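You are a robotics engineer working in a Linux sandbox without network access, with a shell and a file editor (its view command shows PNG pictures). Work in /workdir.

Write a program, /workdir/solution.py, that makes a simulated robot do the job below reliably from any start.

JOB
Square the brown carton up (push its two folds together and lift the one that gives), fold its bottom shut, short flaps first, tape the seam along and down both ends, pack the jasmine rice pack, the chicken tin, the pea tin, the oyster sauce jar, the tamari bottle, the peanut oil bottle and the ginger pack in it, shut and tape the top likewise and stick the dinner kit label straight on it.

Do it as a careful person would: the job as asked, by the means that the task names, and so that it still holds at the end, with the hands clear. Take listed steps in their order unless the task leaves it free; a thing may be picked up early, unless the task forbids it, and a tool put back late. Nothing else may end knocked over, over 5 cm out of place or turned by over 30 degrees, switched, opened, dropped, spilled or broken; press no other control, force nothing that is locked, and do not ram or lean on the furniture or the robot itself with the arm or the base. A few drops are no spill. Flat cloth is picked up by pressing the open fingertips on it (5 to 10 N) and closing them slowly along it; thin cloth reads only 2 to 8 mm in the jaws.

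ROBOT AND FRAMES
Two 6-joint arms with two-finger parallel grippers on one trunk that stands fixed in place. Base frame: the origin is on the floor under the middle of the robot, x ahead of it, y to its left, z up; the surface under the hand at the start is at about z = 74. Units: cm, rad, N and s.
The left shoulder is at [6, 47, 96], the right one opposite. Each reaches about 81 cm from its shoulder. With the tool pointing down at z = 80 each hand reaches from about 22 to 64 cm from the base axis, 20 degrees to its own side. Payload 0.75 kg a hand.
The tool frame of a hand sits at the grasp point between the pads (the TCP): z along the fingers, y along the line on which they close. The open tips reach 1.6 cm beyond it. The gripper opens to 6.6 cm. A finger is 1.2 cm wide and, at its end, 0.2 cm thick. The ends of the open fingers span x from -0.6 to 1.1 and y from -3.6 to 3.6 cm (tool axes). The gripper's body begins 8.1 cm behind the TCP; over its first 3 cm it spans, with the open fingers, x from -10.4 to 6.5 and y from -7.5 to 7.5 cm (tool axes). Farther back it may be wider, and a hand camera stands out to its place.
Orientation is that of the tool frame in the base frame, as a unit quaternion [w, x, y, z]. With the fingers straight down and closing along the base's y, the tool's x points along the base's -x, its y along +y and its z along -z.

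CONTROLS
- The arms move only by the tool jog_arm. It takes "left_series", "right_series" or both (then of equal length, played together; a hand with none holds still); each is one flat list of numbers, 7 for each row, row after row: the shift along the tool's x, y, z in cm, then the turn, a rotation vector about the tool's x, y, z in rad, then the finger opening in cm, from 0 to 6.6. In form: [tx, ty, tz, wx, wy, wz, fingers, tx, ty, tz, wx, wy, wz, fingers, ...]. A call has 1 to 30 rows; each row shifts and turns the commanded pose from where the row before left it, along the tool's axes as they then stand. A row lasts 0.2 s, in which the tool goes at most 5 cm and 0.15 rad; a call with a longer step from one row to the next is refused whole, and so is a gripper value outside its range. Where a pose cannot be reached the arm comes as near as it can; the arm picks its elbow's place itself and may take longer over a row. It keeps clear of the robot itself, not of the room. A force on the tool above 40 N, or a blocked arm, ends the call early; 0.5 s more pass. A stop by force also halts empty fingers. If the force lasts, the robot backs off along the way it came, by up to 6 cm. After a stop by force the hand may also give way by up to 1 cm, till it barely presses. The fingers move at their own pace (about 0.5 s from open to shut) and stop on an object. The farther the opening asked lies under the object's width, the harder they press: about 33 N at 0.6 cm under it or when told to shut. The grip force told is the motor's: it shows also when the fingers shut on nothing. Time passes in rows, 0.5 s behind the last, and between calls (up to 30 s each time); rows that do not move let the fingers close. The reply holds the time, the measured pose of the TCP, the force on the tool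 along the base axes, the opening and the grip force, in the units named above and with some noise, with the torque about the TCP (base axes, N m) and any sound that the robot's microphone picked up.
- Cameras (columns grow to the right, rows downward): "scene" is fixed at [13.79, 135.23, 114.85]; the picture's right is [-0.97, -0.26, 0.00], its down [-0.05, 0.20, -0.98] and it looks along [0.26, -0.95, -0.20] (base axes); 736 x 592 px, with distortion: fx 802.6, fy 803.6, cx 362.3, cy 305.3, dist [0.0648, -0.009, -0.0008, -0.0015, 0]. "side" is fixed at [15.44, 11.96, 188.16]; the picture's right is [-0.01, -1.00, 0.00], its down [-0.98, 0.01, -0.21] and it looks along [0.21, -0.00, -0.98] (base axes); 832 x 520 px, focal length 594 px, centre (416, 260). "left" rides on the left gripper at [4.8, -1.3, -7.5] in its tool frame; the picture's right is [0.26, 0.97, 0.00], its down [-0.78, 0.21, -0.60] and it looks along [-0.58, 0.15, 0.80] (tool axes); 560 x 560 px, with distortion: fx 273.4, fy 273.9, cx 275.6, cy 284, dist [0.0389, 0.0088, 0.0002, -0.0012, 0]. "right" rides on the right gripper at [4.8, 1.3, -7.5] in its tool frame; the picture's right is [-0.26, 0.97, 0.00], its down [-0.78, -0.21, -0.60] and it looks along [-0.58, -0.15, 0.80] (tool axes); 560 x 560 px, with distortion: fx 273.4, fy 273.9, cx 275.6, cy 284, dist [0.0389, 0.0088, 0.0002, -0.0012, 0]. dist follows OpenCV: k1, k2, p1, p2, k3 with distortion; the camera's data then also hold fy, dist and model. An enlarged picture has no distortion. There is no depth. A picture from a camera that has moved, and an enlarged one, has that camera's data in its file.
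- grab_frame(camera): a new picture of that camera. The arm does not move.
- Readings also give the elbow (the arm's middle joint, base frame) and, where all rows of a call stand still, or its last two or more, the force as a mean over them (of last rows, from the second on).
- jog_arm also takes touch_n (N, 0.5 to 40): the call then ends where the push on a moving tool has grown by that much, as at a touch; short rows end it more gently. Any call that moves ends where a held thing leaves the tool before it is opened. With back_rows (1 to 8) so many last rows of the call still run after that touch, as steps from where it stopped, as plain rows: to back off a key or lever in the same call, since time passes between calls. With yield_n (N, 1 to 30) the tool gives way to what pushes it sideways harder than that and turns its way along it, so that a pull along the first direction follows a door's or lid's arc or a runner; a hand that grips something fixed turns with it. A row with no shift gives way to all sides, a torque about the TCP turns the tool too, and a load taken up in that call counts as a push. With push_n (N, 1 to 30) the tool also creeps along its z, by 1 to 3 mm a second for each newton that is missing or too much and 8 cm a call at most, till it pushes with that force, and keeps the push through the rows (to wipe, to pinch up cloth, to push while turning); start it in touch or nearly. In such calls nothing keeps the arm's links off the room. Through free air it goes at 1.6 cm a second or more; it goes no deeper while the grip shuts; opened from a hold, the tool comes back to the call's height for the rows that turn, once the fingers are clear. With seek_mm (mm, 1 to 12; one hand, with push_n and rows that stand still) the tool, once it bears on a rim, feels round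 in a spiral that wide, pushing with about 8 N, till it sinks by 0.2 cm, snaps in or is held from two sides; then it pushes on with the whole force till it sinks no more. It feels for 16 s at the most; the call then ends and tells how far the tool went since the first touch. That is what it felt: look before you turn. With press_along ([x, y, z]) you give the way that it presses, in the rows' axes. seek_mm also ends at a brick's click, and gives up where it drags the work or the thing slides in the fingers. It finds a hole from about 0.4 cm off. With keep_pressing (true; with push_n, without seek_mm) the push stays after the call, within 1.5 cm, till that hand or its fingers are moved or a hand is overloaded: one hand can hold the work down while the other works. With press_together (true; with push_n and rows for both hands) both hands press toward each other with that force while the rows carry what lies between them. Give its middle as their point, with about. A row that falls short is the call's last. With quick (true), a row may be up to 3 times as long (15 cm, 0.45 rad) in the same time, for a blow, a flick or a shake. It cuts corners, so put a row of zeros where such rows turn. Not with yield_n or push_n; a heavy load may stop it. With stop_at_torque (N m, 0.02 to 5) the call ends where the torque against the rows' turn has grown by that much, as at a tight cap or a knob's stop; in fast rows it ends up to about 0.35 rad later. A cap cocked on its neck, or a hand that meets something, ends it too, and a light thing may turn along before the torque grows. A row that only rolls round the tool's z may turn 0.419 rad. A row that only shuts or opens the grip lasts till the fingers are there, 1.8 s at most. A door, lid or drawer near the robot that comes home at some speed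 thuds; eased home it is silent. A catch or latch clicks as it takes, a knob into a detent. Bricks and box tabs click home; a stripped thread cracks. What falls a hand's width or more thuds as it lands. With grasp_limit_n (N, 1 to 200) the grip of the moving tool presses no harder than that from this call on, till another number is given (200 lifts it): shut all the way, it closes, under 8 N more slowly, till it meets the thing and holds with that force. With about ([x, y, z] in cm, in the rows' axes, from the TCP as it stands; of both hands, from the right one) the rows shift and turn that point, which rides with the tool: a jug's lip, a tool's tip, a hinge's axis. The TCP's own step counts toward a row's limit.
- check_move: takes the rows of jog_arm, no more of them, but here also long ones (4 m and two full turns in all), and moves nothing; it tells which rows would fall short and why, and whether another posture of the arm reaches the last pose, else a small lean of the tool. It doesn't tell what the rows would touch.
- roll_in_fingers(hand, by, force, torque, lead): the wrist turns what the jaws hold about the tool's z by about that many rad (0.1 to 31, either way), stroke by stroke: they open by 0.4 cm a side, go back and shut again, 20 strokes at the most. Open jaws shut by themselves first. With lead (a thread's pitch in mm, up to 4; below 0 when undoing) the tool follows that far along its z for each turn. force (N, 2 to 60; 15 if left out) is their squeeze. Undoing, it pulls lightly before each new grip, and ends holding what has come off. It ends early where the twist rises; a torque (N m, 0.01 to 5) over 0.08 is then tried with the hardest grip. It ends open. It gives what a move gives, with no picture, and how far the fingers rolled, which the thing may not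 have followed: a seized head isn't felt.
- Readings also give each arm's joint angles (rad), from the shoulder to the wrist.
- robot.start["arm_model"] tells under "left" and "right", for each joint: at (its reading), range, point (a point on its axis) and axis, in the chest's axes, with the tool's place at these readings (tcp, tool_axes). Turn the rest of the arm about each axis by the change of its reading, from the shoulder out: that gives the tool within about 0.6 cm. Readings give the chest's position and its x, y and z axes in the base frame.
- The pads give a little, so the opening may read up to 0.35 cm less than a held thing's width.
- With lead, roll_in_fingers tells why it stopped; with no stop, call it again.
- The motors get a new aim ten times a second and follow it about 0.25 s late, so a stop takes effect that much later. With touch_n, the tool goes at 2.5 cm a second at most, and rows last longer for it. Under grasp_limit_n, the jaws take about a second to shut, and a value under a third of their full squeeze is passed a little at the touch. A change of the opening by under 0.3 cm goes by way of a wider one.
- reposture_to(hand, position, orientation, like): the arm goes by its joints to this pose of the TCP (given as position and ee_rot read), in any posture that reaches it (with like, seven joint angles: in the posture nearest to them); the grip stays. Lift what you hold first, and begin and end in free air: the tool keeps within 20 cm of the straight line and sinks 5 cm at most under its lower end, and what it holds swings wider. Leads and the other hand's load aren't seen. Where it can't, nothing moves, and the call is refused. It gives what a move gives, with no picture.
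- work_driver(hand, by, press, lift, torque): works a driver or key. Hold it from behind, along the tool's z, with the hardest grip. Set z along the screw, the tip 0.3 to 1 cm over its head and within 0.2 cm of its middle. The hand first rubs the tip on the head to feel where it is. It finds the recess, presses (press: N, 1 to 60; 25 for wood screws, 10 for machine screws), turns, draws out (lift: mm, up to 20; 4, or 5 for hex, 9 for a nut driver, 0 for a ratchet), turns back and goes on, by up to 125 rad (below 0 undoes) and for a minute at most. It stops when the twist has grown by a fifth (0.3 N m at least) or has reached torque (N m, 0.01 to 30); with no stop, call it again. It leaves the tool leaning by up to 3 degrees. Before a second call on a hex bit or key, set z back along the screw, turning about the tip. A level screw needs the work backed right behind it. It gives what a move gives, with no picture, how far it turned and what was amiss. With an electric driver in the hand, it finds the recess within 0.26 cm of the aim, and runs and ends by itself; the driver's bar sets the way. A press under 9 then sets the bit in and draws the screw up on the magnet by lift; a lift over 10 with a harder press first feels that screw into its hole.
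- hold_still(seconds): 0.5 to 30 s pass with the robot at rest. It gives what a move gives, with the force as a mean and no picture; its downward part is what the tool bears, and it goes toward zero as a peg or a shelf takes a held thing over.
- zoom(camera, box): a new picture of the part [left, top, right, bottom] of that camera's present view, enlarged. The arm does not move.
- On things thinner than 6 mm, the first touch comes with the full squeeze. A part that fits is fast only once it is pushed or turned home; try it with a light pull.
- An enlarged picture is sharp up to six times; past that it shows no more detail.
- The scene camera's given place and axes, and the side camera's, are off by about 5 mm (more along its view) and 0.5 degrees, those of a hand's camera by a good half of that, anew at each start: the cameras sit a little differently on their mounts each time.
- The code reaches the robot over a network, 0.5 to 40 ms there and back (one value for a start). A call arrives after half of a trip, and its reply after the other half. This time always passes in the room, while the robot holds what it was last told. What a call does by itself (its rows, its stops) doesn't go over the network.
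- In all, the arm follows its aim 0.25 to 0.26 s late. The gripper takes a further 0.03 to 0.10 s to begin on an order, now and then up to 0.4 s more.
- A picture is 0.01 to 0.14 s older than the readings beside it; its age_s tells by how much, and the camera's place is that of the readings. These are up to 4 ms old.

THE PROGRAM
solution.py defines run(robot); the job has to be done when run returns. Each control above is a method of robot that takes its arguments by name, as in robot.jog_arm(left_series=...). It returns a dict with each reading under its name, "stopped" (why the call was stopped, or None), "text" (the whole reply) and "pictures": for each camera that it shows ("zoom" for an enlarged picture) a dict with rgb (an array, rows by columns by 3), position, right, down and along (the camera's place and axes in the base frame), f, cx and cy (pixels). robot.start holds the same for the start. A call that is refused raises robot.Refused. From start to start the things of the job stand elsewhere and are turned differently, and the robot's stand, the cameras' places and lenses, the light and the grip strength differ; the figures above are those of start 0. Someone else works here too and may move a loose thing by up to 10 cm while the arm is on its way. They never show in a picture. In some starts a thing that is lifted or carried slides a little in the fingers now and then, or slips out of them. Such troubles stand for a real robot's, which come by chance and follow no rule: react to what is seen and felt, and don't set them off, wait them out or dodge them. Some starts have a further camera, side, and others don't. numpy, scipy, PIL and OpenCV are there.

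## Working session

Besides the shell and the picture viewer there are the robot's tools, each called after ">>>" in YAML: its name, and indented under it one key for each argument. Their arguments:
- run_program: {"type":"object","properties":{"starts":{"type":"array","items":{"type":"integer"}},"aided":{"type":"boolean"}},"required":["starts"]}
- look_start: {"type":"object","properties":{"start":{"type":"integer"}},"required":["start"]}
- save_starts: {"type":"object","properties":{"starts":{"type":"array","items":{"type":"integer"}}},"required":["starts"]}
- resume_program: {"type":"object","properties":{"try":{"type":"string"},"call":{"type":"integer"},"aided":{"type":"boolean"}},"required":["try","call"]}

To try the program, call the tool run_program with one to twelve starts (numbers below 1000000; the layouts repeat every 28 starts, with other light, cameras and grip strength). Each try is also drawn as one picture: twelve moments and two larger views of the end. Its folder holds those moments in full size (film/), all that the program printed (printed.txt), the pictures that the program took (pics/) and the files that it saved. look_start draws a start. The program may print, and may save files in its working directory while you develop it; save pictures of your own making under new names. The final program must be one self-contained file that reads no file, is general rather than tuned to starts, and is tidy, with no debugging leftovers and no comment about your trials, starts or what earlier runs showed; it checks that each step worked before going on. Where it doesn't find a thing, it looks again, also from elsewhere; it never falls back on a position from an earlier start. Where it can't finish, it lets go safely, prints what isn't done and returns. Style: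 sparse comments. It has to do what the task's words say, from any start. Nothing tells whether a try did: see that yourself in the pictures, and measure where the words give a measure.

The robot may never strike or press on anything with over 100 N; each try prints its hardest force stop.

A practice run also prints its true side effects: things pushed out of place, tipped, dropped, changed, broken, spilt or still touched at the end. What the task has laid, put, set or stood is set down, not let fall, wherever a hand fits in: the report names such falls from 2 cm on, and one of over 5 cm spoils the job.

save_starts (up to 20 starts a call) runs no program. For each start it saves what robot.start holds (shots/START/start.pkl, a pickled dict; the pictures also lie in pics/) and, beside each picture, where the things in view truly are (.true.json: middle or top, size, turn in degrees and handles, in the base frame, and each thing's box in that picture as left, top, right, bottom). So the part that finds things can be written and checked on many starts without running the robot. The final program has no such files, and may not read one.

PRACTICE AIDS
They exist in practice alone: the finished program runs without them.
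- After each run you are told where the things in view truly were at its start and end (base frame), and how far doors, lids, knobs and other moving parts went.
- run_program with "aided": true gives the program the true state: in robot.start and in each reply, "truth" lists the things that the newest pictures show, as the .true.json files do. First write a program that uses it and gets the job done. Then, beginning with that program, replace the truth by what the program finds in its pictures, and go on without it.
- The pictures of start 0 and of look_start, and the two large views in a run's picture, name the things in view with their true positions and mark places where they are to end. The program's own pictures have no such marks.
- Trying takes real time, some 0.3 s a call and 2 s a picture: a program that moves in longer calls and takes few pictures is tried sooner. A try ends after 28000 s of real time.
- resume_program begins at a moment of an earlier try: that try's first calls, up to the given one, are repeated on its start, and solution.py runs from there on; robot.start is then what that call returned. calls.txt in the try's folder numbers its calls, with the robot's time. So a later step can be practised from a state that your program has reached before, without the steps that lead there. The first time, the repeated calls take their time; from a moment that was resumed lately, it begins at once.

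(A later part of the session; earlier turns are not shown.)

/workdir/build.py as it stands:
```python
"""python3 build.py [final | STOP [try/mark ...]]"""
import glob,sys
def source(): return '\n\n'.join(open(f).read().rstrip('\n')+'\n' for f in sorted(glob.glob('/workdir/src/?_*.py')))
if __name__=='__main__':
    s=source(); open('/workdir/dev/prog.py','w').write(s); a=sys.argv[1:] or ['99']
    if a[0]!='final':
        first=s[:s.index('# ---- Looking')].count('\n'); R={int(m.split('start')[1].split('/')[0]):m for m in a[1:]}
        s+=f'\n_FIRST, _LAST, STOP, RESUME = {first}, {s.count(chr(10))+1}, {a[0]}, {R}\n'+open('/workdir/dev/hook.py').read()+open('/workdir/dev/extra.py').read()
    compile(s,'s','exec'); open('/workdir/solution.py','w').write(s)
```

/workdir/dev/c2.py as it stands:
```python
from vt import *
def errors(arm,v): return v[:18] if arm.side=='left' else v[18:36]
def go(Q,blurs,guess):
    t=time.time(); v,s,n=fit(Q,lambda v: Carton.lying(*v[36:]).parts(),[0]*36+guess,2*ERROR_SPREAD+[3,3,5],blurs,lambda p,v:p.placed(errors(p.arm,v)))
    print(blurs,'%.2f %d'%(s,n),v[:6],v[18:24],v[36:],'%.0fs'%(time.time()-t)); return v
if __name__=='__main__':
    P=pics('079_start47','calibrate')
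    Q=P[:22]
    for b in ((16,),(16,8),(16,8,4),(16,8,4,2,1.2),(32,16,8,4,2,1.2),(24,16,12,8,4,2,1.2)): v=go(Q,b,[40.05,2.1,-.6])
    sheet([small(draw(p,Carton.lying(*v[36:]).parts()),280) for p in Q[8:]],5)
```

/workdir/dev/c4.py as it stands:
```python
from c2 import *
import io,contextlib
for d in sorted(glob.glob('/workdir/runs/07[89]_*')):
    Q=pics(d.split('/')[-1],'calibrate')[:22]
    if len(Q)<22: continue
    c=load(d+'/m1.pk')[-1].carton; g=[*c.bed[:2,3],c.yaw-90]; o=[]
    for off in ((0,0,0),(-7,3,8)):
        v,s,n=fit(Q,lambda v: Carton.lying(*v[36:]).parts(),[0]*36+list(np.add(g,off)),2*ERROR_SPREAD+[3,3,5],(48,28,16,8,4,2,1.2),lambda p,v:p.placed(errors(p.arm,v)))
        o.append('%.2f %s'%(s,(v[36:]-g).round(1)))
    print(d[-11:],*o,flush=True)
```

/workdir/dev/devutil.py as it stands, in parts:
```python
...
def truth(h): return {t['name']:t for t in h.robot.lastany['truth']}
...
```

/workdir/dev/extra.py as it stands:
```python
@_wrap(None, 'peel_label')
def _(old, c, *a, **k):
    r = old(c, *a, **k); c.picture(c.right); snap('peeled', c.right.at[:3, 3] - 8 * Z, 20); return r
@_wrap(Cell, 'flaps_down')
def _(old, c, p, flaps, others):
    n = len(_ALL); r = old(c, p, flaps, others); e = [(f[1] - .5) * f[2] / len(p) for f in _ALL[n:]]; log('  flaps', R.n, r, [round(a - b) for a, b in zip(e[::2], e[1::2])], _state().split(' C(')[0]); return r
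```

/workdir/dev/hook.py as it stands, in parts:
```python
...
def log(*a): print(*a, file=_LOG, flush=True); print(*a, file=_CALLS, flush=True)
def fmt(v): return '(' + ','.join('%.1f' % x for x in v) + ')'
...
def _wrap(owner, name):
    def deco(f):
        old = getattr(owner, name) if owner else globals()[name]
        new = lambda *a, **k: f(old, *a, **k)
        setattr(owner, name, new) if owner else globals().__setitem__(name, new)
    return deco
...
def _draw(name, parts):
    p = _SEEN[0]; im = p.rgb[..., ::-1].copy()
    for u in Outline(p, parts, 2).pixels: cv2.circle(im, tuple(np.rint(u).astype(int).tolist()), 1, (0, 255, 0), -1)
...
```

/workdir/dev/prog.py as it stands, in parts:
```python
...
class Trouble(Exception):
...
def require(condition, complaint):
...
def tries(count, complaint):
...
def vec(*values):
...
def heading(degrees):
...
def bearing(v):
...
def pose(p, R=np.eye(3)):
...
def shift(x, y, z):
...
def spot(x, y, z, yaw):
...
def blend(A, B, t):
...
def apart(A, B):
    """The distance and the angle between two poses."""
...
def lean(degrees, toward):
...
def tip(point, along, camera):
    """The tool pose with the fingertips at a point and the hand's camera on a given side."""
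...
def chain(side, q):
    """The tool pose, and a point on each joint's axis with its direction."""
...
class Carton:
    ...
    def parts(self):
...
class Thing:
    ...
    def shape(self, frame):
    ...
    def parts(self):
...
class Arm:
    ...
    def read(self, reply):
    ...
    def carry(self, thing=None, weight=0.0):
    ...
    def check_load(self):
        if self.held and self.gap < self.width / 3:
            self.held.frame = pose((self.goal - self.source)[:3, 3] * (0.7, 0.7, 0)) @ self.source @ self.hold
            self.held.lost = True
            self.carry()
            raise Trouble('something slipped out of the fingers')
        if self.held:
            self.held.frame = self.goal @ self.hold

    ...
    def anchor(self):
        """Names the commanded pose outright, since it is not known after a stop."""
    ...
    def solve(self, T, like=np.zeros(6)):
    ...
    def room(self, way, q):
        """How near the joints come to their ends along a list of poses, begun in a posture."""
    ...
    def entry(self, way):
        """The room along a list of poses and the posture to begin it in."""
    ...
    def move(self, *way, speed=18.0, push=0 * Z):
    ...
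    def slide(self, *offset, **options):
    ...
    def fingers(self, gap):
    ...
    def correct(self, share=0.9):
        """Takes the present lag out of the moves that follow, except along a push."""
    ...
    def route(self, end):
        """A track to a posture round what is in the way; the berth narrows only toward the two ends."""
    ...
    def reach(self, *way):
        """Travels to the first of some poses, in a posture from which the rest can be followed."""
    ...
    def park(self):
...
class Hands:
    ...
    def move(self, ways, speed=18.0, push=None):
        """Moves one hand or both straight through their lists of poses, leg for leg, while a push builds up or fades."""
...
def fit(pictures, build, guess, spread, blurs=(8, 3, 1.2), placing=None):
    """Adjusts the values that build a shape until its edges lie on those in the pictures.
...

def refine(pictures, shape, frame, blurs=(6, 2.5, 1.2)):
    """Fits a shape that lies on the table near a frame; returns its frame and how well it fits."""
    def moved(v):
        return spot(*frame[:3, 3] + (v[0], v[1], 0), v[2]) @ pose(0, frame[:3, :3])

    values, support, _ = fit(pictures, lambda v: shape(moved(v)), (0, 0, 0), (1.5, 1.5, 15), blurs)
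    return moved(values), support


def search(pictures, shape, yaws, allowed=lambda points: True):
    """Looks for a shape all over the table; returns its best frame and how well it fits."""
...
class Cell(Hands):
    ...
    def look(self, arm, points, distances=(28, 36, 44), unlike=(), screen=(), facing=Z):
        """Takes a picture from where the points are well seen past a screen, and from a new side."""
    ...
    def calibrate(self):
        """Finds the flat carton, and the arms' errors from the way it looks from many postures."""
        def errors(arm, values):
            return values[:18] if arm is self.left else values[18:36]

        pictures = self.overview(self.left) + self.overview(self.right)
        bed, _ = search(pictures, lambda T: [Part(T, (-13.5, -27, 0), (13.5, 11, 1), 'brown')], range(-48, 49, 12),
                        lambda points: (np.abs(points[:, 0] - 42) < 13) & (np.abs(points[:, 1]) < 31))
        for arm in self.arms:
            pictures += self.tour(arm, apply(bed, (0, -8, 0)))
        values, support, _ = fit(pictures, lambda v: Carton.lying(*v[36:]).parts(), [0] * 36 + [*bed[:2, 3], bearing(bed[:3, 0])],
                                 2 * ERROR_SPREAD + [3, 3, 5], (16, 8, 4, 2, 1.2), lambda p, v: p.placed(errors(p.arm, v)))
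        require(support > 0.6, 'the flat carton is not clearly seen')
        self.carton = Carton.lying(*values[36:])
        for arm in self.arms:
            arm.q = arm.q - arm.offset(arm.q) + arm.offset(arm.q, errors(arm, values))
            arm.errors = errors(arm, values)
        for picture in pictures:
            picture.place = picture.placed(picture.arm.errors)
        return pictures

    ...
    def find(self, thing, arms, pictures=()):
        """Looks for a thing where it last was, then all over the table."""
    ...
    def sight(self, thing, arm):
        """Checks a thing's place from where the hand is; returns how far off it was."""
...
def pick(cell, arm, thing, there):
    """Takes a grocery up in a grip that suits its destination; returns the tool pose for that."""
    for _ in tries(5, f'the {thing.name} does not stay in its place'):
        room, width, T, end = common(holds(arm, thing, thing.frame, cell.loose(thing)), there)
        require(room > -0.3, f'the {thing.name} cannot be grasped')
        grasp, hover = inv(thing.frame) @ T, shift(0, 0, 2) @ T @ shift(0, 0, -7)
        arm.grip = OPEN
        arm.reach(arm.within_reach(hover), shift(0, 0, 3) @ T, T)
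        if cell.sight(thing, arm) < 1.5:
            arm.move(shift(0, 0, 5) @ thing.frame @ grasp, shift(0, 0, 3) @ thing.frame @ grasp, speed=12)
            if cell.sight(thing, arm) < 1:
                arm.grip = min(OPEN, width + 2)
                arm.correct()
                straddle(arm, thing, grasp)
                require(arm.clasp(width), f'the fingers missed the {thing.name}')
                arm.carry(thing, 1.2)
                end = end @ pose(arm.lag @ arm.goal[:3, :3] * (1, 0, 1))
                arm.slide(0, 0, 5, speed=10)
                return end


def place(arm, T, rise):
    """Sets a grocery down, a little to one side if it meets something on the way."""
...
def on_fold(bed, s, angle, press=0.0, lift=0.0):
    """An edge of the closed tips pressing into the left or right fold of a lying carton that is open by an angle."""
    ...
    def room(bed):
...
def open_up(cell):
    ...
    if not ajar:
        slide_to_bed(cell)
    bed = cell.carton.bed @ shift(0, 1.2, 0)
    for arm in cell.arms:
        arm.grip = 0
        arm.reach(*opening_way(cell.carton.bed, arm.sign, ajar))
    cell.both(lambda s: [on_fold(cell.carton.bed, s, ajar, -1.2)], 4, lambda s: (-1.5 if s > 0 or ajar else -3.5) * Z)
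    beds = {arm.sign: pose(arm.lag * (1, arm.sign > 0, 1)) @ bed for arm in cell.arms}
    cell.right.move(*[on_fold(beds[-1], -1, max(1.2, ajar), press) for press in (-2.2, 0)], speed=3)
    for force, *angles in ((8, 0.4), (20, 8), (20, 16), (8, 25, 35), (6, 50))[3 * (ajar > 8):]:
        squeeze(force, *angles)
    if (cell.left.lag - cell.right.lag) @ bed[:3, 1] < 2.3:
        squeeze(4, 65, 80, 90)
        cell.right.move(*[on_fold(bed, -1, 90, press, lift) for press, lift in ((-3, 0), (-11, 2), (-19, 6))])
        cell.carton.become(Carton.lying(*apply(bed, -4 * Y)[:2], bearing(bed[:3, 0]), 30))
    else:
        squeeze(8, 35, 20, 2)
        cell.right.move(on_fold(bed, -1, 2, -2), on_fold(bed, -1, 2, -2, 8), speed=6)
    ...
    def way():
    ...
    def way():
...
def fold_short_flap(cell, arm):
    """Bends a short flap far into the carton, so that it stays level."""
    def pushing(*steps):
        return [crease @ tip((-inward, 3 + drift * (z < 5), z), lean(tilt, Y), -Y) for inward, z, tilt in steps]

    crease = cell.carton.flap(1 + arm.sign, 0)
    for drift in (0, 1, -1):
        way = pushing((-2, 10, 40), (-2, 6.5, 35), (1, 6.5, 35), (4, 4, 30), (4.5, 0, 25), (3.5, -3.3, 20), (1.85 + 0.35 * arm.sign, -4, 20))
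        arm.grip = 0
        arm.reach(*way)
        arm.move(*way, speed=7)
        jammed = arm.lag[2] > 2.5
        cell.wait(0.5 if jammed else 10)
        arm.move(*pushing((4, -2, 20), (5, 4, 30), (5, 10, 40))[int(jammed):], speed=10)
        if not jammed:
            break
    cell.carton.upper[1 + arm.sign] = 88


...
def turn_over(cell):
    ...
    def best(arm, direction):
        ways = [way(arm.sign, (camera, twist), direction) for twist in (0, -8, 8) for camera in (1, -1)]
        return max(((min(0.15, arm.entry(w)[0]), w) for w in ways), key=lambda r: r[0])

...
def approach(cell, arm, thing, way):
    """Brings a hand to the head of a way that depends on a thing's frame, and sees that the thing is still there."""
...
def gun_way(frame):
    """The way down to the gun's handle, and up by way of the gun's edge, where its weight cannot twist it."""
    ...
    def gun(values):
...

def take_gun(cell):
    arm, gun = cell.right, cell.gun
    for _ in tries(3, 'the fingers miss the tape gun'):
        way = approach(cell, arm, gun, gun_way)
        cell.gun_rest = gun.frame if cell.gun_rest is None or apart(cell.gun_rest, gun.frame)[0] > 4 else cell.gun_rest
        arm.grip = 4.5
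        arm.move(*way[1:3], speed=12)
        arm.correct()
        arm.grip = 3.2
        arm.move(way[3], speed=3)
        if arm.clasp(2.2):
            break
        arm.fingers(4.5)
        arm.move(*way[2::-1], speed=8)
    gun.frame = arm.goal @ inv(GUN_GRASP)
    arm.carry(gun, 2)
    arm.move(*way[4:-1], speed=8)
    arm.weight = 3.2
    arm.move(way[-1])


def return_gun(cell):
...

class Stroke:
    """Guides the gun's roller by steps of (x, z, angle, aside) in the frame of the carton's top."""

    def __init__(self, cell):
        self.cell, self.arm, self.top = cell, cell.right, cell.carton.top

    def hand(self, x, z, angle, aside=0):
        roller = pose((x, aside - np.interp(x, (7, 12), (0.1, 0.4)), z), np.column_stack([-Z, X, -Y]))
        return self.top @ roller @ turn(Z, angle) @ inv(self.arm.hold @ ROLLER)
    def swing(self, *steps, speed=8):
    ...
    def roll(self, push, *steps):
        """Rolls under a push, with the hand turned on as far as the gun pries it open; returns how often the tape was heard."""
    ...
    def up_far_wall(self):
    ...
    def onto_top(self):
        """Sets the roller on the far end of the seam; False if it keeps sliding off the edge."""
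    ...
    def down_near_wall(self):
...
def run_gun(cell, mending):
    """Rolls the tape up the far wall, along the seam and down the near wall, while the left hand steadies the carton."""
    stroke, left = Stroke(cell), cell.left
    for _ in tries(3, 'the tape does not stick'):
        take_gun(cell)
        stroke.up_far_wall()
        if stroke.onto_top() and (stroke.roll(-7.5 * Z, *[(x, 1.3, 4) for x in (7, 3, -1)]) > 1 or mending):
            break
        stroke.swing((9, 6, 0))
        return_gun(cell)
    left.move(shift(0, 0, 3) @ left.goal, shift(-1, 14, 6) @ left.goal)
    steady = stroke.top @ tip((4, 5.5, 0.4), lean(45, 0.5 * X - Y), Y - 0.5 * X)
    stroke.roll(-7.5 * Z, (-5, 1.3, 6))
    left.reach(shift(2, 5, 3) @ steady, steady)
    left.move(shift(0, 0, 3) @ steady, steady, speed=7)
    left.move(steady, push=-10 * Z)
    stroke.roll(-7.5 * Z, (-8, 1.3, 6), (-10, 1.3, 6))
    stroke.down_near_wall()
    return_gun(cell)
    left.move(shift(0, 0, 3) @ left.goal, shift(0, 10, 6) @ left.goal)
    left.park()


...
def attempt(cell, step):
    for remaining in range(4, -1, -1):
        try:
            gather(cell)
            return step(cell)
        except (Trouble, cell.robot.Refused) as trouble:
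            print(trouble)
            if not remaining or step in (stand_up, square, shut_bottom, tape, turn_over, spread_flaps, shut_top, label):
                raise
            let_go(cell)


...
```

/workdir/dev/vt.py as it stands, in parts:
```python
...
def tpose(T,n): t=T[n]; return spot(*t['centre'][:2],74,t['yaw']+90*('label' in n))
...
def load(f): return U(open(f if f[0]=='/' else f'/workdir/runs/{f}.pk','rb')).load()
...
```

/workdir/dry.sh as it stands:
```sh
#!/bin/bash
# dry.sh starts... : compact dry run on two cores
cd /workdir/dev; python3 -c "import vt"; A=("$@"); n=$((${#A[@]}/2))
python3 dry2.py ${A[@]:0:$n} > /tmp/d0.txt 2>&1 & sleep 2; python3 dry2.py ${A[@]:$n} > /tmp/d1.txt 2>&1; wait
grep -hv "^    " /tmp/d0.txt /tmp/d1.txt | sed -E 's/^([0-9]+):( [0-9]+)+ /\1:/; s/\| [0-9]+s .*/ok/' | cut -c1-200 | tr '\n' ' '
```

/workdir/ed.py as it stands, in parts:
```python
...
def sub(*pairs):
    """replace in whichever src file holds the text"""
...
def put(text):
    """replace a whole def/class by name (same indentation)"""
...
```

```bash
cd /workdir && ls runs/079_start43 | grep -v "^p0\|^v_" | tr '\n' ' '; sed -n 391,394p runs/079_start43/calls.txt | cut -c1-300; cat dev/stubs.py; cat dev/dry2.py
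```

```text
calls.txt film film.png log.txt m1.pk m2.pk m3.pk m4.pk m5.pk m6.pk m7.pk moves.txt pics printed.txt solution.py 391 567.9 s jog_arm
392 574.5 s jog_arm
393 575.4 s jog_arm
394 575.4 s zoom
_t=Arm.travel
def _tr(a,end):
    try: _t(a,end)
    except Trouble:
        O=a.hands.obstacles(a); print('travel',a.q,end,len(O))
        for q in a.track([a.q,end])[::3]+[end]: c=clearances(a.parts(q),O); print('  ',chain(a.side,q)[0][:3,3],{int(j):round(float(c[j]),1) for j in np.flatnonzero(c<2)})
        raise
Arm.travel=_tr
_n=Hands.note
def _note(c,r): c.heard+='rip rip'; return _n(c,r)
Hands.note=_note
if '-r' in sys.argv:
    _p=prog.place
    def _pl(a,T,r): t=a.held; _p(a,T,r); print('placed',a.side,t.name,t.frame[:2,3])
    prog.place=_pl
    _f=prog.free_spots
    def _fs(c,t,*a):
        r=_f(c,t,*a); h=holds(c.left,t,t.frame,c.loose(t)); print('  spots',t.name,len(r),'here %.1f'%common(h,h)[0],[f[:2,3].tolist() for f in r[:5]]); return r
    prog.free_spots=_fs
_k=[0]
def _ts(c): _k[0]+=1; c.look(c.right,apply(c.carton.top,[(11,0,-2),(11,1,-2)])); c.look(c.left,apply(c.carton.top,[(-11,0,-2),(-11,1,-2)])); return [1,1,_k[0]%2==0]
prog.tape_shares=_ts
prog.refine=lambda p,s,f,*a:(f,1)
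_fi=Arm.fingers
Arm.fingers=lambda a,g:_fi(a,g or .3)
Cell.flaps_down=lambda c,*a:(_k2.__setitem__(0,_k2[0]+1),_k2[0]%2==0)[1]
_k2=[0]
prog.likeness=lambda *a:[1]
_ot=Stroke.onto_top; Stroke.onto_top=lambda s:(_ot(s),True)[1]
"""kinematic dry run of the whole job with perception stubbed: python3 dev/dry2.py [-v] starts"""
from vt import *
import prog,layouts,traceback
from mock import Mock
V='-v' in sys.argv; N=next((int(a[2:]) for a in sys.argv if a[:2]=='-n'),99); tiles=[]

def plot(c,k,F0):
    z=3.4; im=np.full((230,400,3),255,np.uint8); px=lambda p:np.int32(np.stack([210-z*np.array(p)[...,1],230-z*(np.array(p)[...,0]-14)],-1))
    def poly(p): return cv2.convexHull(px(apply(p.frame,p.half*([(cos(a),sin(a),s) for a in range(0,360,30) for s in(-1,1)] if p.curved else list(itertools.product((-1,1),repeat=3))))))
    for p in F0[1]:
        if clearance([p],[block((0,-99,70),(99,99,83))])<0: cv2.fillConvexPoly(im,poly(p),(235,225,210))
    cv2.polylines(im,[px([[c.front,-60],[c.front,c.edge],[90,c.edge]])],False,(0,0,0))
    for p in F0[2]: cv2.polylines(im,[poly(p)],True,(160,90,0))
    for i,(t,F) in enumerate(zip(c.things,F0[0])):
        for p in t.parts(): cv2.polylines(im,[poly(p)],True,(0,130,0))
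        cv2.line(im,px(F[:2,3]),px(t.frame[:2,3]),(255,0,0)); cv2.putText(im,str(i),px(F[:2,3])+(-4,4),0,.4,(0,0,255))
    cv2.putText(im,str(k),(370,20),0,.6,(0,0,0)); im[-1]=im[:,-1]=0; tiles.append(im); sheet(tiles,min(4,len(tiles)))

def fake_survey(c):
    T=layouts.load(c.robot.k); t=T['brown carton']; c.carton=Carton.lying(*t['centre'][:2],t['yaw']+90)
    for a in c.arms: a.park()
    for a in c.arms*('-s' in sys.argv): c.overview(a); c.tour(a,apply(c.carton.bed,(0,-8,0)))
    for th in c.groceries: th.frame=tpose(T,th.name) if th.name in T else spot(60,30,74,0)
    c.feeder.frame=tpose(T,'dinner kit label'); x,y=c.feeder.frame[:2,3]; c.gun.frame=spot(x-22,y-3,74,0); c.unseen=[]
    c.edge=max(y+84,max(th.frame[1,3] for th in c.groceries)+4); c.front=min(31.5,max(21.5,x-43))
    f=f'/workdir/data/lay{c.robot.k}.pkl'
    if os.path.exists(f):
        d=pickle.load(open(f,'rb')); c.edge,c.front=d['edge'],d['front']
        for th in c.things: th.frame=d[th.name]
prog.survey=fake_survey
class P:
    def __init__(s,a): s.place=a.at@MOUNT[a.side]; s.rgb=0; V and 'tape_gaps' in str(traceback.extract_stack()) and print('eye',apply(inv(a.hands.carton.top),s.place[:3,3]))
    hsv=project=lambda s,x:x
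    pick=lambda s,i,x:x
def pic(c,a,*k): c.wait(.5); c.robot.pics+=1; return P(a)
Cell.picture=pic
Cell.sight=lambda c,t,a:(pic(c,a),0)[1]
prog.fit=lambda P,b,g,*a:(vec(*g),len(g)!=4,100)
Arm.clasp=lambda a,w:(a.fingers(w),True)[1]
_r=Arm.reach
def reach(a,*way):
    r=a.entry(way)[0]
    if r<.07:
        print('room %.2f'%r,[x[1:3] for x in traceback.extract_stack()[1:-1]],a.side,np.round(a.entry(way)[1],2).tolist())
        for T in way[::3]*bool(r<=0): print('   %.1f'%stretch(a.side,T),postures(a.side,T)[:1])
    _r(a,*way)
Arm.reach=reach
exec(open('/workdir/dev/stubs.py').read())
_row=Arm.row; TQ=[0,0]
def row(a,q,rem):
    t=weight_torques(a.side,q)[1]+a.weight*(1.5 if a.weight<1.5 else 1)*(apply(chain(a.side,q)[0],a.load[0].frame[:3,3] if a.load else Z)-SHOULDER[a.side])@heading(np.degrees(q[0]))/100
    if t>TQ[0]: TQ[:]=t,(a.side[0],[x.lineno for x in traceback.extract_stack()[1:4]])
    return _row(a,q,rem)
Arm.row=row
for k in map(int,[a for a in sys.argv[1:] if a[0]!='-']):
    m=Mock(k); m.k=k; c=Cell(m); o=f'{k}:'; t0=time.time(); W={}
    def watch():
        L,R=(arm_parts(s,m.q[s],m.g[s]) for s in SIDES); loose=[p for t in c.things if all(t is not a.held and (t.frame is None or norm(t.frame[:2,3]-m.T[a.side][:2,3])>(5 if t in c.groceries else 12)) for a in c.arms) for p in t.parts()]
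        for n,g in(('hh',clearance(L,R)),('plat',clearance(L+R,FURNITURE[:1])),('thing',clearance(L+R,loose))): W[n]=min(W.get(n,(9,0)),(g,[x.lineno for x in traceback.extract_stack()[1:3]]))
    if V: m.watch=watch
    for n,f in list(steps(c))[:N]:
        t=m.t; W.clear(); TQ[0]=0
        if n=='make room': choose_sites(c); F0=[t.frame for t in c.things],workroom(c),c.carton.parts()
        try: f(c)
        except Trouble as e: o+=f' FAIL {n}: {e} '+str([(x.name,x.lineno) for x in traceback.extract_tb(e.__traceback__)[1:-1]]); break
        o+=f'[{n} tq {TQ[0]:.1f} {TQ[1]}]'*bool(TQ[0]>11.95)+f' {m.t-t:.0f}'+''.join(f'[{n} {a} {b:.1f} {l}]' for a,(b,l) in W.items() if b<(0 if a=='thing' else .7))
    plot(c,k,F0); print(o,f'| {m.t:.0f}s {m.n} calls {m.pics} pics cpu {time.time()-t0:.0f}',flush=True)
```

```bash
cd /workdir/dev && cat > gt.py <<'E'
from vt import *
for s in sys.argv[1:]:
  for m in ('m7','m19'):
    if not os.path.exists(f'/workdir/runs/079_start{s}/{m}.pk'): continue
    cell=load(f'079_start{s}/{m}')[-1]; a=cell.right; way=gun_way(cell.gun.frame)
    q=a.entry(way)[1]
    for T in way:
        q=a.solve(T,q)
        if T is way[3]: a.q=q; a.carry(cell.gun,3.2)
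    a.q=q; a.gap=a.grip=2.2; st=Stroke(cell)
    def show(n,tr):
        G=[chain('right',q)[0]@a.hold for q in tr]
        print(s,m,n,len(tr),'out-of-plane',[int(np.degrees(np.arcsin(g[2,2]))) for g in G[::3]],'in-plane',[int(np.degrees(np.arctan2(g[2,1],-g[2,0]))) for g in G[::3]],'q',tr[0].round(1),tr[-1].round(1))
    for t in np.linspace(0,1,20): a.q=a.solve(blend(way[-1],st.hand(9,4,0),t),a.q)
    for x in np.linspace(9,-18,20): a.q=a.solve(st.hand(x,5,15),a.q)
    steady = st.top @ tip((4, 5.5, 0.4), lean(45, 0.5 * X - Y), Y - 0.5 * X); cell.left.q=cell.left.entry([steady])[1]
    tr=a.route(a.entry(way[::-1])[1]); show('ret',tr)
E
python3 gt.py 43 55 74 56 42 82
```

```text
43 m7 ret 30 out-of-plane [-3, -12, -27, -41, -51, -50, -38, -21, -3, 9] in-plane [13, 7, 13, 22, 40, 63, 77, 79, 72, 59] q [ 1.5  0.2  1.6  1.2 -0.8 -1.4] [-0.3  0.2  1.8 -1.6 -1.5  0.3]
55 m7 ret 31 out-of-plane [-2, -11, -26, -41, -52, -53, -42, -26, -8, 10, 8] in-plane [13, 7, 12, 20, 37, 62, 78, 81, 76, 63, 49] q [ 1.5  0.3  1.5  1.2 -0.8 -1.4] [-0.3  0.1  1.9 -1.6 -1.6  0.3]
74 m7 ret 32 out-of-plane [-3, -12, -25, -38, -47, -49, -42, -28, -12, 4, 9] in-plane [13, 8, 14, 22, 37, 58, 74, 80, 77, 68, 54] q [ 1.5  0.2  1.7  1.1 -0.7 -1.3] [-0.6  0.   1.9 -1.6 -1.6  0.3]
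74 m19 ret 33 out-of-plane [-3, -12, -25, -37, -46, -47, -41, -29, -15, 0, 9] in-plane [13, 7, 12, 21, 35, 53, 68, 75, 75, 69, 59] q [ 1.5  0.3  1.7  1.  -0.9 -1.1] [-0.6  0.   1.9 -1.6 -1.6  0.3]
56 m7 ret 31 out-of-plane [-3, -12, -26, -40, -51, -52, -42, -26, -8, 9, 8] in-plane [13, 7, 12, 20, 37, 60, 76, 80, 75, 63, 49] q [ 1.5  0.2  1.5  1.2 -0.8 -1.4] [-0.2  0.1  1.8 -1.6 -1.6  0.3]
56 m19 ret 29 out-of-plane [-2, -11, -28, -42, -49, -45, -32, -15, 3, 8] in-plane [13, 7, 12, 24, 43, 64, 74, 74, 67, 54] q [ 1.6  0.3  1.7  1.1 -0.9 -1.1] [-0.2  0.2  1.8 -1.6 -1.6  0.3]
42 m7 ret 31 out-of-plane [-3, -12, -27, -41, -52, -53, -43, -27, -9, 8, 8] in-plane [13, 7, 11, 19, 35, 59, 75, 78, 74, 63, 49] q [ 1.5  0.2  1.6  1.2 -0.8 -1.4] [-0.1  0.3  1.5 -1.5 -1.5  0.4]
42 m19 ret 28 out-of-plane [-3, -12, -29, -42, -48, -43, -28, -10, 8, 8] in-plane [13, 7, 13, 24, 45, 64, 73, 71, 63, 49] q [ 1.5  0.3  1.7  1.  -0.9 -1.1] [-0.1  0.3  1.5 -1.5 -1.5  0.4]
82 m7 ret 31 out-of-plane [-3, -12, -26, -41, -51, -52, -42, -26, -8, 9, 8] in-plane [13, 7, 12, 20, 36, 60, 76, 79, 74, 63, 49] q [ 1.5  0.2  1.6  1.2 -0.8 -1.4] [-0.2  0.2  1.7 -1.6 -1.5  0.3]
82 m19 ret 29 out-of-plane [-3, -12, -28, -41, -48, -44, -32, -15, 3, 8] in-plane [13, 7, 13, 24, 43, 63, 73, 73, 67, 54] q [ 1.6  0.3  1.7  1.  -0.9 -1.1] [-0.2  0.2  1.7 -1.6 -1.5  0.3]
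```

```bash
cd /workdir && sed -n 1,40p src/a_kin.py; cat ed.py; cat /tmp/c4.txt | tail -20
```

```text
"""Sets up a carton, packs a dinner kit in it, tapes it shut and labels it."""
import contextlib
import itertools

import cv2
import numpy as np
from scipy.spatial.transform import Rotation

X, Y, Z = np.eye(3)
TABLE = 74.0
OPEN = 6.6
SIDES = ('left', 'right')


class Trouble(Exception):
    pass


def require(condition, complaint):
    if not condition:
        raise Trouble(complaint)


def tries(count, complaint):
    yield from range(count)
    raise Trouble(complaint)


# ---- Geometry ----

def vec(*values):
    return np.array(values, float)


def norm(v):
    return np.linalg.norm(v, axis=-1)


def unit(v):
    v = np.asarray(v, float)
import glob
def sub(*pairs):
    """replace in whichever src file holds the text"""
    for a,b in zip(pairs[::2],pairs[1::2]):
        F=[f for f in sorted(glob.glob('/workdir/src/?_*.py')) if a in open(f).read()]
        if not F: print('NOT FOUND:',a[:70])
        for f in F: s=open(f).read(); open(f,'w').write(s.replace(a,b))
def put(text):
    """replace a whole def/class by name (same indentation)"""
    import re
    text=text.strip('\n')+'\n'; head=re.match(r'( *)(def|class) \w+[(:]',text); ind=head.group(1)
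    for f in sorted(glob.glob('/workdir/src/?_*.py')):
        s=open(f).read(); m=re.search('^'+re.escape(head.group(0)),s,re.M)
        if m:
            e=re.compile(r'\n+(?= {0,%d}\S)|\n*\Z'%len(ind)).search(s,m.end())
            open(f,'w').write(s[:m.start()]+text.rstrip('\n')+s[e.start():]); return
    print('NOT FOUND:',head.group(0))
078_start28 0.95 [-0.   0.  -0.1] 0.95 [-0.   0.  -0.1]
078_start33 0.89 [-0.1  0.1  0.1] 0.90 [-0.1  0.1  0.1]
078_start39 0.96 [-0. -0. -0.] 0.96 [-0. -0. -0.]
078_start40 0.86 [-0.1 -0.  -0.1] 0.86 [-0.1  0.  -0. ]
078_start41 0.87 [-0. -0. -0.] 0.87 [-0.1 -0.   0. ]
078_start44 0.78 [-0.1  0.1  0. ] 0.78 [-0.1  0.1  0. ]
078_start48 0.95 [-0. -0. -0.] 0.95 [-0. -0. -0.]
078_start49 0.93 [-0.  -0.  -0.1] 0.93 [-0.  -0.  -0.1]
078_start50 0.96 [-0.1 -0.  -0.1] 0.96 [-0.1 -0.  -0. ]
078_start51 0.93 [-0.   0.1 -0. ] 0.93 [-0.   0.1  0. ]
078_start53 0.96 [-0.1  0.1 -0. ] 0.96 [-0.1  0.1 -0. ]
078_start54 0.92 [-0.1 -0.1 -0.1] 0.92 [-0.1 -0.1 -0.1]
079_start29 0.92 [-0. -0. -0.] 0.92 [-0. -0. -0.]
079_start38 0.96 [-0. -0.  0.] 0.96 [-0. -0.  0.]
079_start42 0.93 [-0.  -0.  -0.1] 0.93 [-0.   0.  -0.1]
```

```bash
cd /workdir/dev && cat > s4.py <<'E'
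from vt import *
import re
def ref(p,shape,frame,sz):
    def moved(v): return spot(*frame[:3, 3] + v[:3], v[3]) @ pose(0, frame[:3, :3])
    v,s,_=fit([p],lambda v:shape(moved(v)),(0,0,0,0),(1.5,1.5,sz,15),(12,5,2)); return np.r_[v,s]
O=[]
for d in sorted(glob.glob('/workdir/runs/07[89]_*')):
    for f in sorted(glob.glob(d+'/v_*_tape.jpg'))[:1]:
        m=re.search(r'v_(\d+)_',f); p=load(f'{d}/p{m[1]}.pk'); T=load(d+'/m7.pk')[2]
        O.append([ref(p,gun_shape,tpose(T,'red tape gun'),sz) for sz in (1e-3,.5)])
a=np.array(O); print(len(a),'mean',a.mean(0).round(2).tolist(),'sd',a.std(0).round(2).tolist(),'maxdiff',np.abs(a[:,0]-a[:,1]).max(0),a[:,:,4].min(0))
E
python3 s4.py; cd ..; grep -h -A1 "snap" runs/079*/moves.txt | grep -v "^--\|heard" | awk '{print $4,$5}' | sort | uniq -c
```

```text
23 mean [[-0.35, 0.01, 0.0, -0.2, 0.77], [-0.35, -0.03, 0.09, -0.26, 0.77]] sd [[0.42, 0.33, 0.0, 0.47, 0.02], [0.42, 0.32, 0.11, 0.46, 0.02]] maxdiff [0.03 0.14 0.33 0.26 0.01] [0.74 0.74]
      1 run_gun:1837 down_near_wall:1812
     21 run_gun:1837 down_near_wall:1817
```

```bash
cd /workdir && pkill -f c4.py; cat > /tmp/e1.py <<'E'
from ed import *
sub('''class Trouble(Exception):
    pass
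''','''class Trouble(Exception):
    """A step did not work."""


class Slip(Trouble):
    """A held thing has left the fingers."""
''',
"raise Trouble('something slipped out of the fingers')","raise Slip('something slipped out of the fingers')",
"[3, 3, 5], (16, 8, 4, 2, 1.2)","[3, 3, 5], (48, 28, 16, 8, 4, 2, 1.2)",
"for twist in (0, -8, 8) for","for twist in (0, -8, 8, -16, 16, 24) for",
"""    cell.right.move(*[on_fold(beds[-1], -1, max(1.2, ajar), press) for press in (-2.2, 0)], speed=3)
""","""    *before, against = (on_fold(beds[-1], -1, max(1.1, ajar), press) for press in (-2.2, -1.5, 0))
    cell.right.move(*before, speed=3)
    cell.right.correct(0.7)
    cell.right.move(against, speed=3)
""",
"""    for _ in tries(5, f'the {thing.name} does not stay in its place'):
        room""","""    for count in tries(5, f'the {thing.name} does not stay in its place'):
        room""",
"if cell.sight(thing, arm) < 1.5:","if cell.sight(thing, arm) < 1.5 + count / 4:",
"if cell.sight(thing, arm) < 1:","if cell.sight(thing, arm) < 1 + count / 4:",
"""    arm, gun = cell.right, cell.gun
    for _ in tries(3, 'the fingers miss the tape gun'):
        way = approach(cell, arm, gun, gun_way)
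        cell.gun_rest = gun.frame if cell.gun_rest is None or apart(cell.gun_rest, gun.frame)[0] > 4 else cell.gun_rest
""","""    arm, gun = cell.right, cell.gun
    for _ in tries(3, 'the fingers miss the tape gun'):
        before, way = gun.frame, approach(cell, arm, gun, gun_way)
        if cell.gun_rest is None or apart(before, gun.frame)[0] > 4:
            cell.gun_rest = gun.frame
""",
"""    arm.reach(*way)
    arm.move(way[1])
    arm.weight = 2
""","""    if arm.room([arm.goal, *way], arm.q) <= 0:
        arm.reach(*way)
    arm.move(*way[:2], speed=15)
    arm.weight = 2
""",
"""class Stroke:""",'''def find_gun(cell):
    """Looks for the gun if it has slipped out of the fingers; True if it then lies off its place."""
    if not cell.gun.lost:
        return False
    cell.right.slide(0, 0, 6, speed=8)
    cell.find(cell.gun, [cell.right])
    return np.dot(apart(cell.gun.frame, cell.gun_rest), (1, 8)) > 4


class Stroke:''',
"""        take_gun(cell)
        stroke.up_far_wall()
        if stroke.onto_top() and (stroke.roll(-7.5 * Z, *[(x, 1.3, 4) for x in (7, 3, -1)]) > 1 or mending):
            break
        stroke.swing((9, 6, 0))
        return_gun(cell)
""","""        find_gun(cell)
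        with contextlib.suppress(Slip):
            take_gun(cell)
            stroke.up_far_wall()
            if stroke.onto_top() and (stroke.roll(-7.5 * Z, *[(x, 1.3, 4) for x in (7, 3, -1)]) > 1 or mending):
                break
            stroke.swing((9, 6, 0))
            return_gun(cell)
""",
"""    stroke.roll(-7.5 * Z, (-8, 1.3, 6), (-10, 1.3, 6))
    stroke.down_near_wall()
    return_gun(cell)
    left.move(shift(0, 0, 3) @ left.goal, shift(0, 10, 6) @ left.goal)
    left.park()
""","""    with contextlib.suppress(Slip):
        stroke.roll(-7.5 * Z, (-8, 1.3, 6), (-10, 1.3, 6))
        stroke.down_near_wall()
        stroke.swing((-13, 6, 8, -4), (9, 6, 0, -4), speed=15)
        return_gun(cell)
    left.move(shift(0, 0, 3) @ left.goal, shift(0, 10, 6) @ left.goal)
    left.park()
    for _ in tries(3, 'the tape gun keeps slipping'):
        if not find_gun(cell):
            return
        with contextlib.suppress(Slip):
            take_gun(cell)
            return_gun(cell)
""",
"""            print(trouble)
""","""            print(trouble)
            require('crash' not in cell.heard, 'something fell and broke')
""")
put('''
def refine(pictures, shape, frame, blurs=(6, 2.5, 1.2)):
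    """Fits a shape that lies on the table near a frame; returns its frame and how well it fits."""
    def moved(v):
        return spot(*frame[:3, 3] + v[:3], v[3]) @ pose(0, frame[:3, :3])

    values, support, _ = fit(pictures, lambda v: shape(moved(v)), np.zeros(4), (1.5, 1.5, 0.5, 15), blurs)
    return moved(values * (1, 1, 0, 1)), support
''')
E
PYTHONPATH=. python3 /tmp/e1.py
cat >> dev/stubs.py <<'E'
_rg=prog.return_gun
def _rg2(c):
    a=c.right; r=a.room([a.goal,*gun_way(c.gun_rest)[::-1]],a.q)
    if r<=0: print('ret room %.2f'%r)
    _rg(c)
prog.return_gun=_rg2
E
time ./dry.sh 0 1 2 3 4 5 6 7 8 9 10 11 12 13 14 15 16 17 18 19 20 21 22 23 24 25 26 27
```

```text
0:ok 1:ok 2:28[pack the chicken tin tq 12.4 ('l', [1983, 1296, 1205])] 22 24 22 24 21 27 111 273 69 ok 3:ok 4:ok 5:ok 6:ok 7:ok 8:ok 9:ok 10:ok 11:22[pack the peanut oil bottle tq 12.1 ('l', [1983, 1296, 1205])] 24 22 111 262 77 ok 12:ok 13:ok room 0.07 [(1973, '<lambda>'), (1385, 'make_room'), (1274, 'make_handy'), (1264, 'set_aside'), (1195, 'pick')] left [-0.52, 0.84, 1.05, 0.53, 0.7, -0.84] 14: 4[make room tq 12.5 ('l', [1973, 1385, 1274])] 37 44 22 21 154 245 0 48 31 27 24 23 24 22 25 25 111 259 65 ok 15:ok 16: 5[make room tq 12.0 ('r', [1973, 1386, 1386])] 106 48 21 21 154 252 19 50 31 26 29 26 25 23 25 23 111 269 67 ok 17: 4[make room tq 12.5 ('l', [1973, 1385, 1274])] 85 46 22 21 154 246 0 45 31 32 22 24 24 23 22 26 111 262 66 ok 18:ok 19:ok 20:ok 21:ok 22:ok 23: 4[make room tq 12.4 ('l', [1973, 1385, 1274])] 79 49 22 21 154 257 0 45 31 27 23 29 29 21 22 24 111 270 80 ok 24: 4[make room tq 12.2 ('l', [1973, 1385, 1274])] 74 44 22 21 154 247 0 45 31 28 25 23 23 23 22 24 111 263 77 ok 25: 5[make room tq 12.5 ('r', [1973, 1386, 1386])] 88 46 21 21 154 253 0 45 31 25 23 29 22 21 23 23 111 268 63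 ok 26:ok 27:ok 
real	5m34.533s
user	10m35.744s
sys	0m0.294s
```

```bash
cd /workdir && cat > /tmp/e2.py <<'E'
from ed import *
sub("""    left.park()
    for _ in tries(3, 'the tape gun keeps slipping'):
        if not find_gun(cell):
            return
        with contextlib.suppress(Slip):
            take_gun(cell)
            return_gun(cell)
""","""    left.park()
    retrieve_gun(cell)
""",
"class Stroke:","""def retrieve_gun(cell):
    for _ in tries(3, 'the tape gun keeps slipping'):
        if not find_gun(cell):
            return
        with contextlib.suppress(Slip):
            take_gun(cell)
            return_gun(cell)


class Stroke:""")
E
PYTHONPATH=. python3 /tmp/e2.py; cp dev/extra.py dev/extra0.py; cat >> dev/extra.py <<'E'
@_wrap(None, 'run_gun')
def _(old, c, mending):
    if R.r.start['time'] == 0: return old(c, mending)
    R.n = 1000
    for a in c.arms: a.read(R.r.start); a.anchor()
    c.right.grip = 0; c.gun_rest = c.gun.frame; c.gun.lost = True; left = c.left
    left.move(shift(0, 0, 3) @ left.goal, shift(0, 10, 6) @ left.goal); left.park()
    for y in (-37, -15): c.look(c.right, vec(45, y, 76) + [14 * heading(a) for a in range(0, 360, 60)], screen=c.carton.parts()); _draw('where', c.carton.parts()); log('  gun truth', R.now.get('red tape gun'))
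    try: retrieve_gun(c)
    finally: log('  gun', fmt(c.gun.frame[:2, 3]), bearing(c.gun.frame[:3, 0]), fmt(c.gun_rest[:2, 3]), R.truth.get('red tape gun'))
    raise RuntimeError('enough')
E
python3 build.py 99 079_start43/m7
```

```text
(no output)
```

>>> resume_program:
  try: "079_start43"
  call: 393
  aided: true

```text
start 43: the program ran to its end; ended at 607 s after 22 calls; force stops 0; side effects: none; picture: runs/080_start43/film.png
truly, at the start (base frame, cm): brown carton middle [48.0, 5.6, 74.2], turned -91.0 degrees; jasmine rice pack middle [65.0, 23.4, 78.4], turned -66.0 degrees; brown carton inside top [43.1, 5.7, 82.3], turned -91.0 degrees; chicken tin middle [35.9, 39.1, 77.0], turned 172.0 degrees; pea tin middle [48.9, 30.7, 77.7], turned -152.0 degrees; oyster sauce jar middle [40.6, 27.7, 77.3], turned -164.0 degrees; tamari bottle middle [46.2, 48.4, 78.5], turned -163.0 degrees; peanut oil bottle middle [58.7, 35.4, 78.0], turned 103.0 degrees; ginger pack middle [32.4, 27.0, 77.0], turned -53.0 degrees; dinner kit label middle [67.8, -21.4, 81.5], turned -88.0 degrees; brown carton back bottom flap middle [38.1, -10.2, 75.1], turned to 0.0 degrees (shut 90.0, open 0.0); brown carton front bottom flap middle [38.4, 5.8, 74.2], turned to 0.0 degrees (shut 90.0, open 0.0); brown carton left bottom flap middle [38.9, 8.8, 74.8], turned to 0.0 degrees (shut 90.0, open 0.0); brown carton right bottom flap middle [38.4, -13.2, 74.5], turned to -0.0 degrees (shut 90.0, open 0.0); brown carton back wall middle [47.7, -10.4, 75.1], turned to 178.0 degrees (shut 90.0, open 0.0); brown carton left wall middle [48.1, 8.6, 74.8], turned to 2.0 degrees (shut 90.0, open 0.0)
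truly, at the end (base frame, cm): brown carton middle [42.3, 6.4, 87.6], turned 147.0 degrees; jasmine rice pack middle [29.6, 50.1, 78.4], turned 16.0 degrees; brown carton inside top [37.9, -0.4, 92.6], turned 147.0 degrees; chicken tin middle [38.8, 50.1, 77.0], turned -165.0 degrees; pea tin middle [53.8, 50.3, 77.7], turned -129.0 degrees; oyster sauce jar middle [29.7, 42.4, 77.3], turned 164.0 degrees; tamari bottle middle [46.2, 48.4, 78.5], turned -163.0 degrees; peanut oil bottle middle [35.8, 43.9, 78.0], turned 157.0 degrees; ginger pack middle [59.7, 45.7, 77.0], turned -1.0 degrees; dinner kit label middle [67.8, -21.4, 81.5], turned -88.0 degrees; brown carton back wall middle [33.8, -7.6, 87.6], turned to 88.1 degrees (shut 90.0, open 0.0); brown carton back bottom flap middle [36.1, -4.2, 93.2], turned to 90.2 degrees (shut 90.0, open 0.0); brown carton left wall middle [47.4, -6.7, 87.6], turned to 91.9 degrees (shut 90.0, open 0.0); brown carton back top flap middle [33.8, -7.6, 78.0], turned to -0.0 degrees (shut 90.0, open 0.0); brown carton left bottom flap middle [44.0, -4.6, 92.5], turned to 94.0 degrees (shut 90.0, open 0.0); knob bezel middle [41.7, 63.7, 74.4], turned -90.0 degrees
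truly, parts that move: brown carton back bottom flap turns from 90 (shut) to 0 (open) degrees: 0 at the start, -8.7 to 90.4 on the way, 90.2 at the end; brown carton front bottom flap turns from 90 (shut) to 0 (open) degrees: 0 at the start, -3.7 to 90.4 on the way, 90.4 at the end; brown carton left bottom flap turns from 90 (shut) to 0 (open) degrees: 0 at the start, -1.8 to 155 on the way, 94 at the end; brown carton right bottom flap turns from 90 (shut) to 0 (open) degrees: -0 at the start, -1.3 to 153.1 on the way, 92.8 at the end; brown carton back wall turns from 90 (shut) to 0 (open) degrees: 178 at the start, 45 to 178 on the way, 88.1 at the end; brown carton left wall turns from 90 (shut) to 0 (open) degrees: 2 at the start, 2 to 135 on the way, 91.9 at the end; brown carton left top flap turns from 90 (shut) to 0 (open) degrees: 0 at the start, 0 to 0 on the way, 0 at the end; brown carton front top flap turns from 90 (shut) to 0 (open) degrees: 0 at the start, -0.2 to 0.9 on the way, 0.3 at the end
the right hand cannot work at [ 49. -29. 114.]
```

```bash
cd /workdir; cat runs/080*/log.txt | cut -c1-400
```

```text
   !! 1001 stopped (right hand): the held thing left the tool; the commanded pose is now the measured one
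  gun truth {'name': 'red tape gun', 'centre': [72.6, -36.7, 76.9], 'size': [30.7, 12.5, 5.8], 'yaw': 167.0, 'tilt': 0, 'foot_top_z': [74.0, 79.8], 'handles': [[82.1, -37.2, 76.9]]}
  gun truth None
  gun (72.4,-37.2) 165.61334801270556 (45.9,-33.8) {'name': 'red tape gun', 'centre': [72.6, -36.7, 76.9], 'size': [30.7, 12.5, 5.8], 'yaw': 167.0, 'tilt': 0, 'foot_top_z': [74.0, 79.8], 'handles': [[82.1, -37.2, 76.9]]}
FAIL 7 tape the bottom Trouble('the right hand cannot work at [ 49. -29. 114.]') [('retrieve_gun', 1774), ('take_gun', 1726), ('approach', 1688), ('reach', 619), ('require', 25)]
```

```bash
cd /workdir && cp dev/extra0.py dev/extra.py; cat > /tmp/e3.py <<'E'
from ed import *
put('''
def retrieve_gun(cell):
    """Brings a gun that has slipped back to its place, if it can be reached."""
    for _ in range(3):
        if find_gun(cell) and cell.right.entry(gun_way(cell.gun.frame))[0] > 0:
            with contextlib.suppress(Slip):
                take_gun(cell)
                return_gun(cell)
''')
E
PYTHONPATH=. python3 /tmp/e3.py; ./dry.sh 3 4; python3 build.py; df -h /workdir | tail -1
```

```text
3:ok 4:ok /dev/vda        252G   12G   70G  14% /
```

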